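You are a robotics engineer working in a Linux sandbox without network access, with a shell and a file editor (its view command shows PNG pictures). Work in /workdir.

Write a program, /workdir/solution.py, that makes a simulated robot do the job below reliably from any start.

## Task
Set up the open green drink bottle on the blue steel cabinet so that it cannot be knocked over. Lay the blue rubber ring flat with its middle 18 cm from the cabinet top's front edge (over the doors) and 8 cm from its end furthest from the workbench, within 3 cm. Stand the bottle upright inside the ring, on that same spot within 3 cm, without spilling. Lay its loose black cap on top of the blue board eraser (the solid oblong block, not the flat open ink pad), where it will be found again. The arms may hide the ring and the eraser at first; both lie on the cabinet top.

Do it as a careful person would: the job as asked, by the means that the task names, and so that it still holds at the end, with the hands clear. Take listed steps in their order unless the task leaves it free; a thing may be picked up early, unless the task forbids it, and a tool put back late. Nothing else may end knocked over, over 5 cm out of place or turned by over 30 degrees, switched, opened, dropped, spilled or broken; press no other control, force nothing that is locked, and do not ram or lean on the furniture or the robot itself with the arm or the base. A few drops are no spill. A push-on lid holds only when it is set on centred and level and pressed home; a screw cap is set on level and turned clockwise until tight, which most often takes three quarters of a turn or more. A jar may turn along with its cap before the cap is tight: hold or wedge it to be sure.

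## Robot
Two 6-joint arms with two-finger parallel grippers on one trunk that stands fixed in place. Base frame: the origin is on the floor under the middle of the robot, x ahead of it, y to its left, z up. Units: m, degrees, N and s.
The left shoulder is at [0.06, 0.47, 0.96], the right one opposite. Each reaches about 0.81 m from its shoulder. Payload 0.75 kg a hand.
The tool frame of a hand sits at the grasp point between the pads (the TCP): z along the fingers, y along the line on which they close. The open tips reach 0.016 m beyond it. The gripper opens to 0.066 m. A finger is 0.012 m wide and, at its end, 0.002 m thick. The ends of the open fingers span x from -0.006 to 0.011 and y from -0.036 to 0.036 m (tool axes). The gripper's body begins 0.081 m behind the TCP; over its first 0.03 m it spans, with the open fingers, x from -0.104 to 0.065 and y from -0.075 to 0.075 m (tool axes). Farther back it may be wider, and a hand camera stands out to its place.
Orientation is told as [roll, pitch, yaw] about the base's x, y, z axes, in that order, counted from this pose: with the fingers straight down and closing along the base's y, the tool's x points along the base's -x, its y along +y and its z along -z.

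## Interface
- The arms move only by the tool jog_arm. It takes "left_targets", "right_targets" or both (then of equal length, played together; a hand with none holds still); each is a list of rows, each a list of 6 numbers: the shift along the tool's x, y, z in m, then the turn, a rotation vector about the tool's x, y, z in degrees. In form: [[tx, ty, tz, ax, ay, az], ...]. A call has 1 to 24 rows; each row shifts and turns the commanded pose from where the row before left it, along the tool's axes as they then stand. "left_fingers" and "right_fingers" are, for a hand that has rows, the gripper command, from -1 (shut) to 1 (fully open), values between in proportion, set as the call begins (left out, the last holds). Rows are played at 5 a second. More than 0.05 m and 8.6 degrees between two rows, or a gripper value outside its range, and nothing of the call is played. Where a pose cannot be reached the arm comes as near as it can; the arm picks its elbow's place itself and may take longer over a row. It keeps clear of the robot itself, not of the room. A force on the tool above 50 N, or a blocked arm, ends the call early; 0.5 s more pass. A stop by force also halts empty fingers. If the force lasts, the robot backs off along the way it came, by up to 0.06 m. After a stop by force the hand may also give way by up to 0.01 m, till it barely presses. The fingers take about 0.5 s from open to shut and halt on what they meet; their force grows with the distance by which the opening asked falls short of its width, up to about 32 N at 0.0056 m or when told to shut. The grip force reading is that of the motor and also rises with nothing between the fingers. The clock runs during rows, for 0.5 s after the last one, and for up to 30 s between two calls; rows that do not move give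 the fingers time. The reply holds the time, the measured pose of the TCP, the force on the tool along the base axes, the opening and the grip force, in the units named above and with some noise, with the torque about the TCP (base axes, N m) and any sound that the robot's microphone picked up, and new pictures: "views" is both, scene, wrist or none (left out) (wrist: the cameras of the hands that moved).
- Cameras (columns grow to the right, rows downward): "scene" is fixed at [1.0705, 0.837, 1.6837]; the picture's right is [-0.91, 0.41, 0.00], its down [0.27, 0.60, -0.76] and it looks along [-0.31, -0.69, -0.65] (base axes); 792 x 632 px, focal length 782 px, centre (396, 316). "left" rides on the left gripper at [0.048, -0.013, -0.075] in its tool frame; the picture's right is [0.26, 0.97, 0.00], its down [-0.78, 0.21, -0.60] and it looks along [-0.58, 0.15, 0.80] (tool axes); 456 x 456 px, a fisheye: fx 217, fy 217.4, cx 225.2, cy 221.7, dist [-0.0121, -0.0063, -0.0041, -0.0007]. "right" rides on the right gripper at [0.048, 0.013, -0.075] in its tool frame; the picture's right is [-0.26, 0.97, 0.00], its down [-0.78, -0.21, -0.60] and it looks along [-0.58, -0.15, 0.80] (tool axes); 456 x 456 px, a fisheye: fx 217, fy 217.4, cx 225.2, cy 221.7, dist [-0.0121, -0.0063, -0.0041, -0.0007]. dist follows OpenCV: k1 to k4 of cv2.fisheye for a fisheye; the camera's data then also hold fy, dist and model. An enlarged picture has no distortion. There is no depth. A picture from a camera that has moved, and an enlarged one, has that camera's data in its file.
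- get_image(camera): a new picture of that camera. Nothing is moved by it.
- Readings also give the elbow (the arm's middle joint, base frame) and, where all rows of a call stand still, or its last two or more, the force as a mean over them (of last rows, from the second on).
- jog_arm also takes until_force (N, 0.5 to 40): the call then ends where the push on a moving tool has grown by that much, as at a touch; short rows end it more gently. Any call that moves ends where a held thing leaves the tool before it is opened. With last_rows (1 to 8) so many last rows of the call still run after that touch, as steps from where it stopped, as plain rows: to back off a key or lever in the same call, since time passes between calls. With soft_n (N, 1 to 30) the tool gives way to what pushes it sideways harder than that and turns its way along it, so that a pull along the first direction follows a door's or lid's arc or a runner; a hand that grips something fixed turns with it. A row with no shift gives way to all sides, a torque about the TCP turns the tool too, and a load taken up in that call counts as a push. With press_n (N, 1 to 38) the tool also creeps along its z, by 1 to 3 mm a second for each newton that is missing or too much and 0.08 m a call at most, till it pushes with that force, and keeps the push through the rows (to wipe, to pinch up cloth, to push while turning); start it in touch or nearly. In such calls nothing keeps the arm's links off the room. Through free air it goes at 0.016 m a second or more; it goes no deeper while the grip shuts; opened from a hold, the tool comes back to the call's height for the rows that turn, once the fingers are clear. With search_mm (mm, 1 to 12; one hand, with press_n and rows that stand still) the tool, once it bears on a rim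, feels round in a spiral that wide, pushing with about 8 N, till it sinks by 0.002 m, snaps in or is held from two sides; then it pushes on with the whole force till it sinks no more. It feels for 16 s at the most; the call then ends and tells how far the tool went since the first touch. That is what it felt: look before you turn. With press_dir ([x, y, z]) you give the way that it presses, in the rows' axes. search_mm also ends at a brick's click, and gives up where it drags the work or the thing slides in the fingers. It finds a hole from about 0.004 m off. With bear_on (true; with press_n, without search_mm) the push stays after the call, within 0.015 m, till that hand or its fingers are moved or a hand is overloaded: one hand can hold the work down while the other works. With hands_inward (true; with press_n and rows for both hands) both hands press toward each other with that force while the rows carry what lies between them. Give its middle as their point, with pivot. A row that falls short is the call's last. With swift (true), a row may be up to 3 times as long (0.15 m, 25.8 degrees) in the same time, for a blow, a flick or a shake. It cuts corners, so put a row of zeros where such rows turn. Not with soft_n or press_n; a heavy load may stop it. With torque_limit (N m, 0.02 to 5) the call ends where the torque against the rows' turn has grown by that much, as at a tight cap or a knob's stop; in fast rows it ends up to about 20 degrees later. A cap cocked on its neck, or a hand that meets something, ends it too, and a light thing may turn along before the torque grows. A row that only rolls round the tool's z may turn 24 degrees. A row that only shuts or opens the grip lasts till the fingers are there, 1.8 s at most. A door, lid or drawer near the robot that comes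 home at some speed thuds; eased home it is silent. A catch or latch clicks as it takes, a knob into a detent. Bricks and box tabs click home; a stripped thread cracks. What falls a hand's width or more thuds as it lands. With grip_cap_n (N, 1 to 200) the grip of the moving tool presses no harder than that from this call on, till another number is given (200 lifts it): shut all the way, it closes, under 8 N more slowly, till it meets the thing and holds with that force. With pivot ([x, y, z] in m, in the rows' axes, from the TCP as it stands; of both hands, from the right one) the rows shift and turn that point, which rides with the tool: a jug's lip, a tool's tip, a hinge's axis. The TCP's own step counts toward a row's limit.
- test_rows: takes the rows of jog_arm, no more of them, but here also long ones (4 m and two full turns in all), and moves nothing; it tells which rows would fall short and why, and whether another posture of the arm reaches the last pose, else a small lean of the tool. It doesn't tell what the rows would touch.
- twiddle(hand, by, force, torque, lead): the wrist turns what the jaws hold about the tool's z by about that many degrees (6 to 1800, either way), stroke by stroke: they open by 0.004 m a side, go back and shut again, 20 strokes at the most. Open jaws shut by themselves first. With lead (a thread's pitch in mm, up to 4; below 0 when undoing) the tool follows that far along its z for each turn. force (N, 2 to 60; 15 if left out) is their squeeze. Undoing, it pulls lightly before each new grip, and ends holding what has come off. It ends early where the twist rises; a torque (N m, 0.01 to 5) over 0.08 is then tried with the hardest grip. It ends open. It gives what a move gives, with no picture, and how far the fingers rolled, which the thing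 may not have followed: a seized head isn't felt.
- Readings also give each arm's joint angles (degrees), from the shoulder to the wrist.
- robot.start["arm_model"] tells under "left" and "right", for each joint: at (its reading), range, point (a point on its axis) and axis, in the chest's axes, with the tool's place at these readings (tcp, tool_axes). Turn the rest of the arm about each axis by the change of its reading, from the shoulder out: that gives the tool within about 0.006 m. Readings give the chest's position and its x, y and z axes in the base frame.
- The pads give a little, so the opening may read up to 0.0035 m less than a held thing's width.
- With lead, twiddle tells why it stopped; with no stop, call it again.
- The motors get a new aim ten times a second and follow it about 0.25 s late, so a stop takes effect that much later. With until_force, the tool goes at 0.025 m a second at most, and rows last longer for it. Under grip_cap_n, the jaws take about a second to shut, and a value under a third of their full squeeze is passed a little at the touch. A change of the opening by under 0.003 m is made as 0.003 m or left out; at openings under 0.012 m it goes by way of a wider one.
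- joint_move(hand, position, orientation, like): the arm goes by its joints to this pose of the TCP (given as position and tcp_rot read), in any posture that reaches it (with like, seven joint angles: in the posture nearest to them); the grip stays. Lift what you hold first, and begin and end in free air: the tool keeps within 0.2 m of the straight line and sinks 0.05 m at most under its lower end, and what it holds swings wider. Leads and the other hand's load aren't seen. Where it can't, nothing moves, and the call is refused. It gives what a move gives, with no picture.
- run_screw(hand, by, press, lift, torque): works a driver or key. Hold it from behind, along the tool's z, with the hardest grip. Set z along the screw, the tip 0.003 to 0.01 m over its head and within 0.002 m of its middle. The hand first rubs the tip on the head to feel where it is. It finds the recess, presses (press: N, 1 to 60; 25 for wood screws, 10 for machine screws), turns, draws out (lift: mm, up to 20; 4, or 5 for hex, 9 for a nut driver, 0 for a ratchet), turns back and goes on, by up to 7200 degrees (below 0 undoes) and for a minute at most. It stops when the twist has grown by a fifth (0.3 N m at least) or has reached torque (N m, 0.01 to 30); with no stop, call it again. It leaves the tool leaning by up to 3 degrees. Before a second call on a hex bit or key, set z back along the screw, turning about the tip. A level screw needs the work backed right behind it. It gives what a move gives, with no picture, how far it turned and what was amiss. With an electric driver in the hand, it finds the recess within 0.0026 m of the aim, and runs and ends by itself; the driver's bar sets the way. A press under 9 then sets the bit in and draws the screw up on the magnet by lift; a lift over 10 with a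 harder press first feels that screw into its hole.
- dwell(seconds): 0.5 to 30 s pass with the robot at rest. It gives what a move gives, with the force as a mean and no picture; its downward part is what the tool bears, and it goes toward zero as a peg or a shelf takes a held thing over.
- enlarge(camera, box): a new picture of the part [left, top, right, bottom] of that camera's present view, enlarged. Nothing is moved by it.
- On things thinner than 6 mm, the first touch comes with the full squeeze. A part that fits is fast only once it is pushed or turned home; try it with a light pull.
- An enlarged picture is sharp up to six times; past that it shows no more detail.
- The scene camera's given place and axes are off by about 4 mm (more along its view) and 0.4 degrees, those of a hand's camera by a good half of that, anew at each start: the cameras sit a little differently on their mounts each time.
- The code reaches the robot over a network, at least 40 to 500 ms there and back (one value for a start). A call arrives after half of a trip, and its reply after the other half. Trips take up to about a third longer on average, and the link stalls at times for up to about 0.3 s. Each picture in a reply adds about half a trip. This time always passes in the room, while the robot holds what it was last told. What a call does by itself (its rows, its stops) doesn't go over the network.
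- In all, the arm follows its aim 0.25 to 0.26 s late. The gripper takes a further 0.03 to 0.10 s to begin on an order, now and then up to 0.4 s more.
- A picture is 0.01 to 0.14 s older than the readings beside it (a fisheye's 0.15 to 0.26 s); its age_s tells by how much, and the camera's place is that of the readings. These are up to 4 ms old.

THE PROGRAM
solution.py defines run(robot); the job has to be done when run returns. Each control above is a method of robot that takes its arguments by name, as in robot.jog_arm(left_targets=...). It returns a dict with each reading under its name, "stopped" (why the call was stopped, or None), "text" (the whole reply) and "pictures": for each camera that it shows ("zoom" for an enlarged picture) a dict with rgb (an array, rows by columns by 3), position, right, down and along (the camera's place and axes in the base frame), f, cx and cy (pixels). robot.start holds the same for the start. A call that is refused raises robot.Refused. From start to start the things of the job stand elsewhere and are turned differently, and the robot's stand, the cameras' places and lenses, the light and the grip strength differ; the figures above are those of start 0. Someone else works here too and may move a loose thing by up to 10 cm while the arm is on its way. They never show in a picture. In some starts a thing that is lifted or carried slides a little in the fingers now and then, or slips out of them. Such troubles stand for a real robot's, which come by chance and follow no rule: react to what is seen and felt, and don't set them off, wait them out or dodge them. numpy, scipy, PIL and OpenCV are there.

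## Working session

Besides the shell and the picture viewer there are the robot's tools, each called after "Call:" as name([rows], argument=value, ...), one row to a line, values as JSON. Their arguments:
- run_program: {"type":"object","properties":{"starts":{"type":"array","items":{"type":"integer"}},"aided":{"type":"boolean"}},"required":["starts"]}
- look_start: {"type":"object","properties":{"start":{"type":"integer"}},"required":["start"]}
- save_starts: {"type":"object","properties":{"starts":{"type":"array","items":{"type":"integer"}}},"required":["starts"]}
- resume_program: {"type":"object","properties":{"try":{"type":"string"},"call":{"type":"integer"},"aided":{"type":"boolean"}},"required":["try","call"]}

Start 0 reads:
time_s: 0.0
left_position: [0.2636, 0.1228, 1.1293]
left_tcp_rot: [0.8, 0.4, 0.0]
left_force: [0.0, -0.1, -0.3]
left_moment: [-0.08, -0.01, 0.01]
left_finger_gap: 0.0659
left_grip_force: 0.0
left_joint angles: [59.6, 11.5, 0.0, 61.7, 0.0, 107.7, 59.6]
left_elbow: [0.12, 0.3679, 1.2419]
right_position: [0.2787, -0.0805, 1.0988]
right_tcp_rot: [-0.8, 0.4, -0.1]
right_force: [0.1, 0.5, -1.3]
right_moment: [0.04, -0.06, 0.02]
right_finger_gap: 0.0659
right_grip_force: 0.1
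right_joint angles: [60.7, 20.4, 0.0, 54.5, 0.0, 106.0, 60.7]
right_elbow: [0.138, -0.3302, 1.2198]
chest position: [-0.0, 0.0002, 0.96]
chest axes: [[1.0, -0.0001, 0.0], [0.0001, 1.0, 0.0], [0.0, 0.0, 1.0]]
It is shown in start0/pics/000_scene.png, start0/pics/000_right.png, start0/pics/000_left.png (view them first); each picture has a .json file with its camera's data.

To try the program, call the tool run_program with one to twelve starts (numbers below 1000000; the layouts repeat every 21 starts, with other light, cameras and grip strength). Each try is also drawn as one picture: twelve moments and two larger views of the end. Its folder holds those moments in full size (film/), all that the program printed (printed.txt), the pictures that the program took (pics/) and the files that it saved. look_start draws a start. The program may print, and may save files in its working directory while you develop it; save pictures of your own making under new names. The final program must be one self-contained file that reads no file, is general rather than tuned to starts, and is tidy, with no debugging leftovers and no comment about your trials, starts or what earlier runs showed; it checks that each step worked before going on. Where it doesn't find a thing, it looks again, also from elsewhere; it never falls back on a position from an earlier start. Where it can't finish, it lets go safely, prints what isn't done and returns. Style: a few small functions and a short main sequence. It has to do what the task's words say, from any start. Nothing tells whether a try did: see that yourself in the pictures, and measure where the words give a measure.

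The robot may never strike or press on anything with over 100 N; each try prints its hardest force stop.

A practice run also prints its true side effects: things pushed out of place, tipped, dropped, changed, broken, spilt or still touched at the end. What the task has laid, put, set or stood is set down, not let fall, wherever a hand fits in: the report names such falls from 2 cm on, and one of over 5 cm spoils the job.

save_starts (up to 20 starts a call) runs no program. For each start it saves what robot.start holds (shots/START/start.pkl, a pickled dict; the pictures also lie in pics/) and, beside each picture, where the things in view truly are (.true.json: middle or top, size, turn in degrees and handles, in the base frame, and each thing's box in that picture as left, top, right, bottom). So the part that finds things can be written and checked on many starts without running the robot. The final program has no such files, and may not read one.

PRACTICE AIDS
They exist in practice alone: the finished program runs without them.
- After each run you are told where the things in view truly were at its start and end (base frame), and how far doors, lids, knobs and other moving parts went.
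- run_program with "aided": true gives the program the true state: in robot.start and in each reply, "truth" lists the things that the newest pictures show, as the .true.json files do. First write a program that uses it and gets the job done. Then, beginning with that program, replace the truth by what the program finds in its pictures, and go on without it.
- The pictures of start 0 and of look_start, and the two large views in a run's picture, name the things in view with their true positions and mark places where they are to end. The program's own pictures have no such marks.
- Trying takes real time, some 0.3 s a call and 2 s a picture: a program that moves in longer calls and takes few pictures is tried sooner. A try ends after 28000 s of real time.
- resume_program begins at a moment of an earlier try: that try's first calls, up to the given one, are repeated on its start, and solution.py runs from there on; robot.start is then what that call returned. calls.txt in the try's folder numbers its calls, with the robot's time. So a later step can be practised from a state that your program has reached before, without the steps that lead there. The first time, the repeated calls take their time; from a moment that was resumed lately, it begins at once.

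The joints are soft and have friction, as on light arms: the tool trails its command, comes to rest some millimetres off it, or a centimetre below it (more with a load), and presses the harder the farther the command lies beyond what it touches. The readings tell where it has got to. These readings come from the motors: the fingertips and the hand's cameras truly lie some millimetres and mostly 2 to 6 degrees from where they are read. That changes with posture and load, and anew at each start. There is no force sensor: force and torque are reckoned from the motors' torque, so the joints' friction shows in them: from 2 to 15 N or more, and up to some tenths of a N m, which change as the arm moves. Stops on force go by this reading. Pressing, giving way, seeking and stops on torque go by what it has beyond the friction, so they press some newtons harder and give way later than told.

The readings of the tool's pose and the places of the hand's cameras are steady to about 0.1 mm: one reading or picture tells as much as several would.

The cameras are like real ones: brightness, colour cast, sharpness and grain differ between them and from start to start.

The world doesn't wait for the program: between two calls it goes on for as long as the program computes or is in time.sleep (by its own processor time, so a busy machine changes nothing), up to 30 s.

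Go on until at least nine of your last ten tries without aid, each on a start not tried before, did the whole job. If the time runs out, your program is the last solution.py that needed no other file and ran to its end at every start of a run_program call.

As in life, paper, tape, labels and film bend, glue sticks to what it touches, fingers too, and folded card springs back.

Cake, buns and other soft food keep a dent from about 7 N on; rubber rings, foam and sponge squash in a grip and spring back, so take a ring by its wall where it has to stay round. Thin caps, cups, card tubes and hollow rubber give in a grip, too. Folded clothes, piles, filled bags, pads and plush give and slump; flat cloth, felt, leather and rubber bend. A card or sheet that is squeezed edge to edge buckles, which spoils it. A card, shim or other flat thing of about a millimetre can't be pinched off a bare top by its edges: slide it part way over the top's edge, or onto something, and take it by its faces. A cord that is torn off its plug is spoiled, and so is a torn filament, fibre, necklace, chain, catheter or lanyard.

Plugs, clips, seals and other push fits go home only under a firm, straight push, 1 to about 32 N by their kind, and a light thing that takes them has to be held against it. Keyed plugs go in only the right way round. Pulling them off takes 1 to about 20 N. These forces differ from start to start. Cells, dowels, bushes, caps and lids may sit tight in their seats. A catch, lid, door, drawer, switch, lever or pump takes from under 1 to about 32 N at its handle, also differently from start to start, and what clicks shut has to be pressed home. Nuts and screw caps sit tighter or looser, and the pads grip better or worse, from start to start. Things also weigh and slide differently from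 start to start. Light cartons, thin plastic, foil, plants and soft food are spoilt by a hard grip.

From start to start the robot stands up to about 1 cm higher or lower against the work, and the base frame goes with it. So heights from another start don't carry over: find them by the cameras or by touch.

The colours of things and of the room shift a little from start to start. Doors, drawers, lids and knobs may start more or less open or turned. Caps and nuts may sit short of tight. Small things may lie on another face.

```bash
cd /workdir; ls -laR . | head -50; cat start0/pics/*.json; nproc; python3 -c "import cv2,scipy,numpy;print(cv2.__version__,scipy.__version__,numpy.__version__)"; pip list 2>/dev/null
```

```text
.:
total 16
drwxr-xr-x  4 agent agent 4096 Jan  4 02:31 .
drwxr-xr-x 22 root  root  4096 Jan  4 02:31 ..
drwxr-xr-x  2 agent agent 4096 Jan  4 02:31 pics
drwxr-xr-x  3 agent agent 4096 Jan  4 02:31 start0

./pics:
total 8
drwxr-xr-x 2 agent agent 4096 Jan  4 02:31 .
drwxr-xr-x 4 agent agent 4096 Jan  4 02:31 ..

./start0:
total 12
drwxr-xr-x 3 agent agent 4096 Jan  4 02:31 .
drwxr-xr-x 4 agent agent 4096 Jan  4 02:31 ..
drwxr-xr-x 2 agent agent 4096 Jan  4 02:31 pics

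./start0/pics:
total 1304
drwxr-xr-x 2 agent agent   4096 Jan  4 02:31 .
drwxr-xr-x 3 agent agent   4096 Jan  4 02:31 ..
-rw-r--r-- 1 agent agent    277 Jan  1  1970 000_left.json
-rw-r--r-- 1 agent agent 284354 Jan  1  1970 000_left.png
-rw-r--r-- 1 agent agent    280 Jan  1  1970 000_right.json
-rw-r--r-- 1 agent agent 277557 Jan  1  1970 000_right.png
-rw-r--r-- 1 agent agent    196 Jan  1  1970 000_scene.json
-rw-r--r-- 1 agent agent 749036 Jan  1  1970 000_scene.png
{"position": [0.2168, 0.1093, 1.2041], "right": [-0.2561, 0.9665, 0.0145], "down": [0.7798, 0.1977, 0.5941], "along": [0.5713, 0.1634, -0.8043], "f": 217.0, "cx": 225.2, "cy": 221.7, "fy": 217.4, "dist": [-0.0121, -0.0063, -0.0041, -0.0007], "model": "fisheye", "age_s": 0.216}{"position": [0.2321, -0.0674, 1.1732], "right": [0.2575, 0.9662, -0.0152], "down": [0.7801, -0.1985, 0.5934], "along": [0.5703, -0.1646, -0.8048], "f": 217.0, "cx": 225.2, "cy": 221.7, "fy": 217.4, "dist": [-0.0121, -0.0063, -0.0041, -0.0007], "model": "fisheye", "age_s": 0.218}{"position": [1.0705, 0.837, 1.6837], "right": [-0.9138, 0.4061, 0.0], "down": [0.266, 0.5985, -0.7557], "along": [-0.3069, -0.6906, -0.6549], "f": 782.1, "cx": 396.0, "cy": 316.0, "age_s": 0.116}2
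4.12.0 1.16.1 2.3.5
```

View /workdir/start0/pics/000_scene.png

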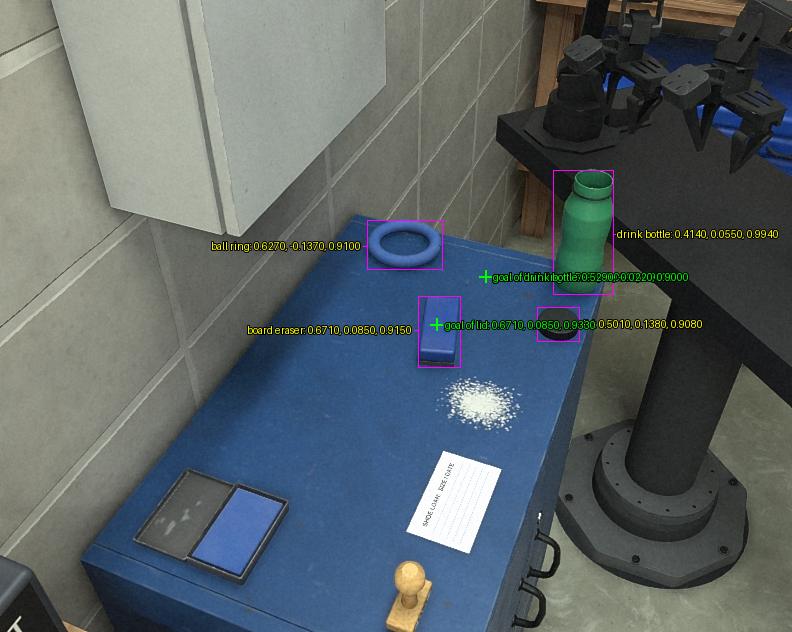

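View /workdir/start0/pics/000_right.png

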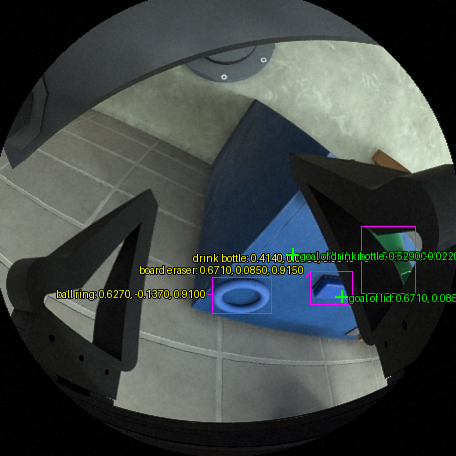

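View /workdir/start0/pics/000_left.png

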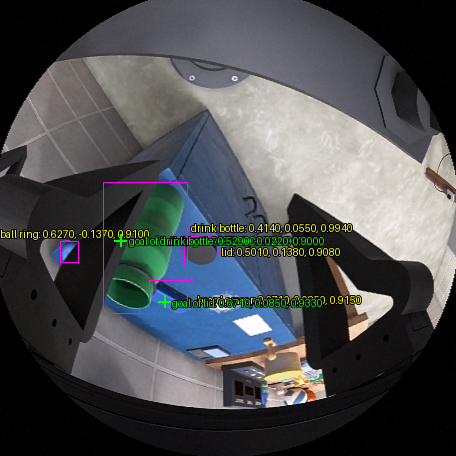

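Call:
save_starts(starts=[0,1,2,3,4,5,6,7,8,9,10,11,12,13,14,15,16,17,18,19])

```text
shots/0: start.pkl, pics/000_scene.true.json, pics/000_right.true.json, pics/000_left.true.json
shots/1: start.pkl, pics/000_scene.true.json, pics/000_right.true.json, pics/000_left.true.json
shots/2: start.pkl, pics/000_scene.true.json, pics/000_right.true.json, pics/000_left.true.json
shots/3: start.pkl, pics/000_scene.true.json, pics/000_right.true.json, pics/000_left.true.json
shots/4: start.pkl, pics/000_scene.true.json, pics/000_right.true.json, pics/000_left.true.json
shots/5: start.pkl, pics/000_scene.true.json, pics/000_right.true.json, pics/000_left.true.json
shots/6: start.pkl, pics/000_scene.true.json, pics/000_right.true.json, pics/000_left.true.json
shots/7: start.pkl, pics/000_scene.true.json, pics/000_right.true.json, pics/000_left.true.json
shots/8: start.pkl, pics/000_scene.true.json, pics/000_right.true.json, pics/000_left.true.json
shots/9: start.pkl, pics/000_scene.true.json, pics/000_right.true.json, pics/000_left.true.json
shots/10: start.pkl, pics/000_scene.true.json, pics/000_right.true.json, pics/000_left.true.json
shots/11: start.pkl, pics/000_scene.true.json, pics/000_right.true.json, pics/000_left.true.json
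shots/12: start.pkl, pics/000_scene.true.json, pics/000_right.true.json, pics/000_left.true.json
shots/13: start.pkl, pics/000_scene.true.json, pics/000_right.true.json, pics/000_left.true.json
shots/14: start.pkl, pics/000_scene.true.json, pics/000_right.true.json, pics/000_left.true.json
shots/15: start.pkl, pics/000_scene.true.json, pics/000_right.true.json, pics/000_left.true.json
shots/16: start.pkl, pics/000_scene.true.json, pics/000_right.true.json, pics/000_left.true.json
shots/17: start.pkl, pics/000_scene.true.json, pics/000_right.true.json, pics/000_left.true.json
shots/18: start.pkl, pics/000_scene.true.json, pics/000_right.true.json, pics/000_left.true.json
shots/19: start.pkl, pics/000_scene.true.json, pics/000_right.true.json, pics/000_left.true.json
```

```bash
cd /workdir; ls shots/0 shots/0/pics; cat shots/0/pics/000_scene.true.json; echo; cat shots/0/pics/000_left.true.json; echo; python3 -c "
import pickle
d=pickle.load(open('shots/0/start.pkl','rb'))
for k,v in d.items():
    if k=='pictures':
        for c,p in v.items(): print(c,{a:(b if a!='rgb' else b.shape) for a,b in p.items()})
    else: print(k,repr(v))
"
```

```text
shots/0:
pics
start.pkl

shots/0/pics:
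000_left.json
000_left.png
000_left.true.json
000_right.json
000_right.png
000_right.true.json
000_scene.json
000_scene.png
000_scene.true.json
{"time_s": 0.0, "things": [{"name": "ball ring", "centre": [0.627, -0.137, 0.91], "size": [0.126, 0.126, 0.022], "yaw": 139.0, "tilt": 0, "foot_top_z": [0.9, 0.921], "box": [367, 220, 442, 269]}, {"name": "steel cabinet top", "top": [0.778, 0.151, 0.9], "size": [0.74, 0.44], "yaw": -136.0}, {"name": "drink bottle", "centre": [0.414, 0.055, 0.994], "size": [0.072, 0.072, 0.188], "yaw": -119.0, "tilt": 0, "foot_top_z": [0.9, 1.088], "box": [553, 170, 613, 294]}, {"name": "lid", "centre": [0.501, 0.138, 0.908], "size": [0.06, 0.06, 0.016], "yaw": 134.0, "tilt": 0, "foot_top_z": [0.9, 0.916], "box": [537, 307, 579, 341]}, {"name": "board eraser", "centre": [0.671, 0.085, 0.915], "size": [0.052, 0.122, 0.03], "yaw": -31.0, "tilt": 0, "foot_top_z": [0.9, 0.93], "box": [418, 296, 460, 367]}]}
{"time_s": 0.0, "things": [{"name": "ball ring", "centre": [0.627, -0.137, 0.91], "size": [0.126, 0.126, 0.022], "yaw": 139.0, "tilt": 0, "foot_top_z": [0.9, 0.921], "box": [60, 241, 78, 262]}, {"name": "steel cabinet top", "top": [0.778, 0.151, 0.9], "size": [0.74, 0.44], "yaw": -136.0}, {"name": "drink bottle", "centre": [0.414, 0.055, 0.994], "size": [0.072, 0.072, 0.188], "yaw": -119.0, "tilt": 0, "foot_top_z": [0.9, 1.088], "box": [103, 182, 187, 313]}, {"name": "lid", "centre": [0.501, 0.138, 0.908], "size": [0.06, 0.06, 0.016], "yaw": 134.0, "tilt": 0, "foot_top_z": [0.9, 0.916], "box": [184, 236, 217, 265]}, {"name": "board eraser", "centre": [0.671, 0.085, 0.915], "size": [0.052, 0.122, 0.03], "yaw": -31.0, "tilt": 0, "foot_top_z": [0.9, 0.93], "box": [149, 280, 193, 315]}]}
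stopped None
text 'time_s: 0.0\nleft_position: [0.2636, 0.1228, 1.1293]\nleft_tcp_rot: [0.8, 0.4, 0.0]\nleft_force: [0.0, -0.1, -0.3]\nleft_moment: [-0.08, -0.01, 0.01]\nleft_finger_gap: 0.0659\nleft_grip_force: 0.0\nleft_joint angles: [59.6, 11.5, 0.0, 61.7, 0.0, 107.7, 59.6]\nleft_elbow: [0.12, 0.3679, 1.2419]\nright_position: [0.2787, -0.0805, 1.0988]\nright_tcp_rot: [-0.8, 0.4, -0.1]\nright_force: [0.1, 0.5, -1.3]\nright_moment: [0.04, -0.06, 0.02]\nright_finger_gap: 0.0659\nright_grip_force: 0.1\nright_joint angles: [60.7, 20.4, 0.0, 54.5, 0.0, 106.0, 60.7]\nright_elbow: [0.138, -0.3302, 1.2198]\nchest position: [-0.0, 0.0002, 0.96]\nchest axes: [[1.0, -0.0001, 0.0], [0.0001, 1.0, 0.0], [0.0, 0.0, 1.0]]'
time_s 0.0
left_position [0.2636, 0.1228, 1.1293]
left_tcp_rot [0.8, 0.4, 0.0]
left_force [0.0, -0.1, -0.3]
left_moment [-0.08, -0.01, 0.01]
left_finger_gap 0.0659
left_grip_force 0.0
left_joint angles [59.6, 11.5, 0.0, 61.7, 0.0, 107.7, 59.6]
left_elbow [0.12, 0.3679, 1.2419]
right_position [0.2787, -0.0805, 1.0988]
right_tcp_rot [-0.8, 0.4, -0.1]
right_force [0.1, 0.5, -1.3]
right_moment [0.04, -0.06, 0.02]
right_finger_gap 0.0659
right_grip_force 0.1
right_joint angles [60.7, 20.4, 0.0, 54.5, 0.0, 106.0, 60.7]
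right_elbow [0.138, -0.3302, 1.2198]
chest position [-0.0, 0.0002, 0.96]
chest axes [[1.0, -0.0001, 0.0], [0.0001, 1.0, 0.0], [0.0, 0.0, 1.0]]
scene {'position': array([1.0705, 0.837 , 1.6837]), 'right': array([-0.9138,  0.4061,  0.    ]), 'down': array([ 0.266 ,  0.5985, -0.7557]), 'along': array([-0.3069, -0.6906, -0.6549]), 'f': 782.1, 'cx': 396.0, 'cy': 316.0, 'age_s': 0.116, 'rgb': (632, 792, 3)}
right {'position': array([ 0.2321, -0.0674,  1.1732]), 'right': array([ 0.2575,  0.9662, -0.0152]), 'down': array([ 0.7801, -0.1985,  0.5934]), 'along': array([ 0.5703, -0.1646, -0.8048]), 'f': 217.0, 'cx': 225.2, 'cy': 221.7, 'fy': 217.4, 'dist': array([-0.0121, -0.0063, -0.0041, -0.0007]), 'model': 'fisheye', 'age_s': 0.218, 'rgb': (456, 456, 3)}
left {'position': array([0.2168, 0.1093, 1.2041]), 'right': array([-0.2561,  0.9665,  0.0145]), 'down': array([0.7798, 0.1977, 0.5941]), 'along': array([ 0.5713,  0.1634, -0.8043]), 'f': 217.0, 'cx': 225.2, 'cy': 221.7, 'fy': 217.4, 'dist': array([-0.0121, -0.0063, -0.0041, -0.0007]), 'model': 'fisheye', 'age_s': 0.216, 'rgb': (456, 456, 3)}
arm_model {'left': {'at': [59.63, 11.53, 0.0, 61.66, -0.01, 107.69, 59.63], 'range': [[-175.0, 175.0], [-104.0, 70.0], [0.0, 0.0], [2.0, 178.0], [-175.0, 175.0], [-105.0, 126.0], [-175.0, 175.0]], 'point': [[0.06, 0.47, -0.0481], [0.06, 0.47, 0.0], [0.06, 0.47, 0.0], [0.1198, 0.3679, 0.282], [0.2166, 0.2027, 0.3399], [0.265, 0.1201, 0.3688], [0.2642, 0.1215, 0.2641]], 'axis': [[0.0, 0.0, -1.0], [0.8628, 0.5056, 0.0], [0.0, 0.0, 0.0], [0.8628, 0.5056, 0.0], [-0.484, 0.8259, -0.2892], [0.8628, 0.5056, 0.0002], [0.0077, -0.0134, 0.9999]], 'slides': [False, False, False, False, False, False, False], 'tcp': [0.2636, 0.1228, 0.1691], 'tool_axes': [[-1.0, -0.0009, 0.0068], [-0.0008, 0.9999, 0.0134],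 [-0.0069, 0.0134, -0.9999]]}, 'right': {'at': [60.69, 20.4, 0.0, 54.54, 0.05, 105.97, 60.69], 'range': [[-175.0, 175.0], [-104.0, 70.0], [0.0, 0.0], [2.0, 178.0], [-175.0, 175.0], [-105.0, 126.0], [-175.0, 175.0]], 'point': [[0.06, -0.47, -0.048], [0.06, -0.47, 0.0], [0.06, -0.47, 0.0], [0.1385, -0.3302, 0.2604], [0.2331, -0.1618, 0.3124], [0.2804, -0.0776, 0.3384], [0.2795, -0.079, 0.2337]], 'axis': [[0.0, 0.0, 1.0], [-0.8719, 0.4896, 0.0], [0.0, 0.0, 0.0], [-0.8719, 0.4896, 0.0], [0.4728, 0.842, 0.2598], [-0.872, 0.4894, 0.0008], [-0.0085, -0.0135, -0.9999]], 'slides': [False, False, False, False, False, False, False], 'tcp': [0.2787, -0.0802, 0.1387], 'tool_axes': [[-1.0, 0.0008, 0.0077], [0.0006, 0.9999, -0.0135], [-0.0077, -0.0135, -0.9999]]}}
```

```bash
cd /workdir; mkdir -p dev; python3 -c "
import pickle,numpy as np,cv2
for g in range(0,20,6):
    ims=[]
    for s in range(g,g+6):
        if s<20:
            d=pickle.load(open(f'shots/{s}/start.pkl','rb'))
            im=d['pictures']['scene']['rgb'][:,:,::-1].copy()
            print(s,im.shape,d['pictures']['scene']['position'],d['pictures']['scene']['along'],d['pictures']['scene']['f'])
            im=cv2.resize(im,(660,527))
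        else: im=np.zeros((527,660,3),np.uint8)
        cv2.putText(im,str(s),(10,30),0,1,(0,0,255),2)
        ims.append(im)
    cv2.imwrite(f'dev/m{g}.png',np.vstack([np.hstack(ims[:3]),np.hstack(ims[3:])]))
"
```

```text
0 (632, 792, 3) [1.0705 0.837  1.6837] [-0.3069 -0.6906 -0.6549] 782.1
1 (632, 792, 3) [1.0737 0.8627 1.7574] [-0.3281 -0.5856 -0.7412] 654.2
2 (632, 792, 3) [0.8554 0.7873 1.7665] [-0.1087 -0.7284 -0.6765] 694.7
3 (632, 792, 3) [0.2993 0.5594 1.9017] [ 0.2877 -0.5079 -0.8119] 654.8
4 (632, 792, 3) [0.9579 1.2277 1.7822] [-0.1561 -0.8353 -0.5272] 868.2
5 (632, 792, 3) [0.8723 0.7458 1.8894] [-0.1834 -0.5277 -0.8294] 725.3
6 (632, 792, 3) [0.7364 0.7507 1.8975] [ 0.0118 -0.6314 -0.7754] 733.4
7 (632, 792, 3) [1.2868 1.1055 1.8352] [-0.3679 -0.7137 -0.5961] 868.2
8 (632, 792, 3) [1.1539 0.5107 1.9091] [-0.3741 -0.3423 -0.8619] 576.8
9 (632, 792, 3) [0.6782 1.0268 2.1413] [ 0.0143 -0.6476 -0.7619] 868.2
10 (632, 792, 3) [0.2317 0.571  1.8175] [ 0.3299 -0.5617 -0.7587] 674.1
11 (632, 792, 3) [1.0906 0.7445 1.7808] [-0.3698 -0.5218 -0.7687] 622.9
12 (632, 792, 3) [0.7126 0.9252 1.786 ] [ 0.0419 -0.7238 -0.6887] 728.3
13 (632, 792, 3) [1.1154 0.6681 1.7993] [-0.3291 -0.591  -0.7365] 755.7
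14 (632, 792, 3) [0.7671 0.9913 1.6606] [-0.0251 -0.824  -0.5661] 672.6
15 (632, 792, 3) [1.67   1.1689 2.1044] [-0.5421 -0.5518 -0.6338] 868.2
16 (632, 792, 3) [0.4253 1.3302 1.8215] [ 0.1581 -0.8275 -0.5388] 834.0
17 (632, 792, 3) [0.8295 1.0784 2.0731] [-0.0582 -0.6824 -0.7287] 868.2
18 (632, 792, 3) [0.7119 0.9602 1.6552] [-0.0387 -0.8181 -0.5738] 647.4
19 (632, 792, 3) [1.0013 0.9291 1.6953] [-0.2298 -0.7181 -0.657 ] 774.3
```

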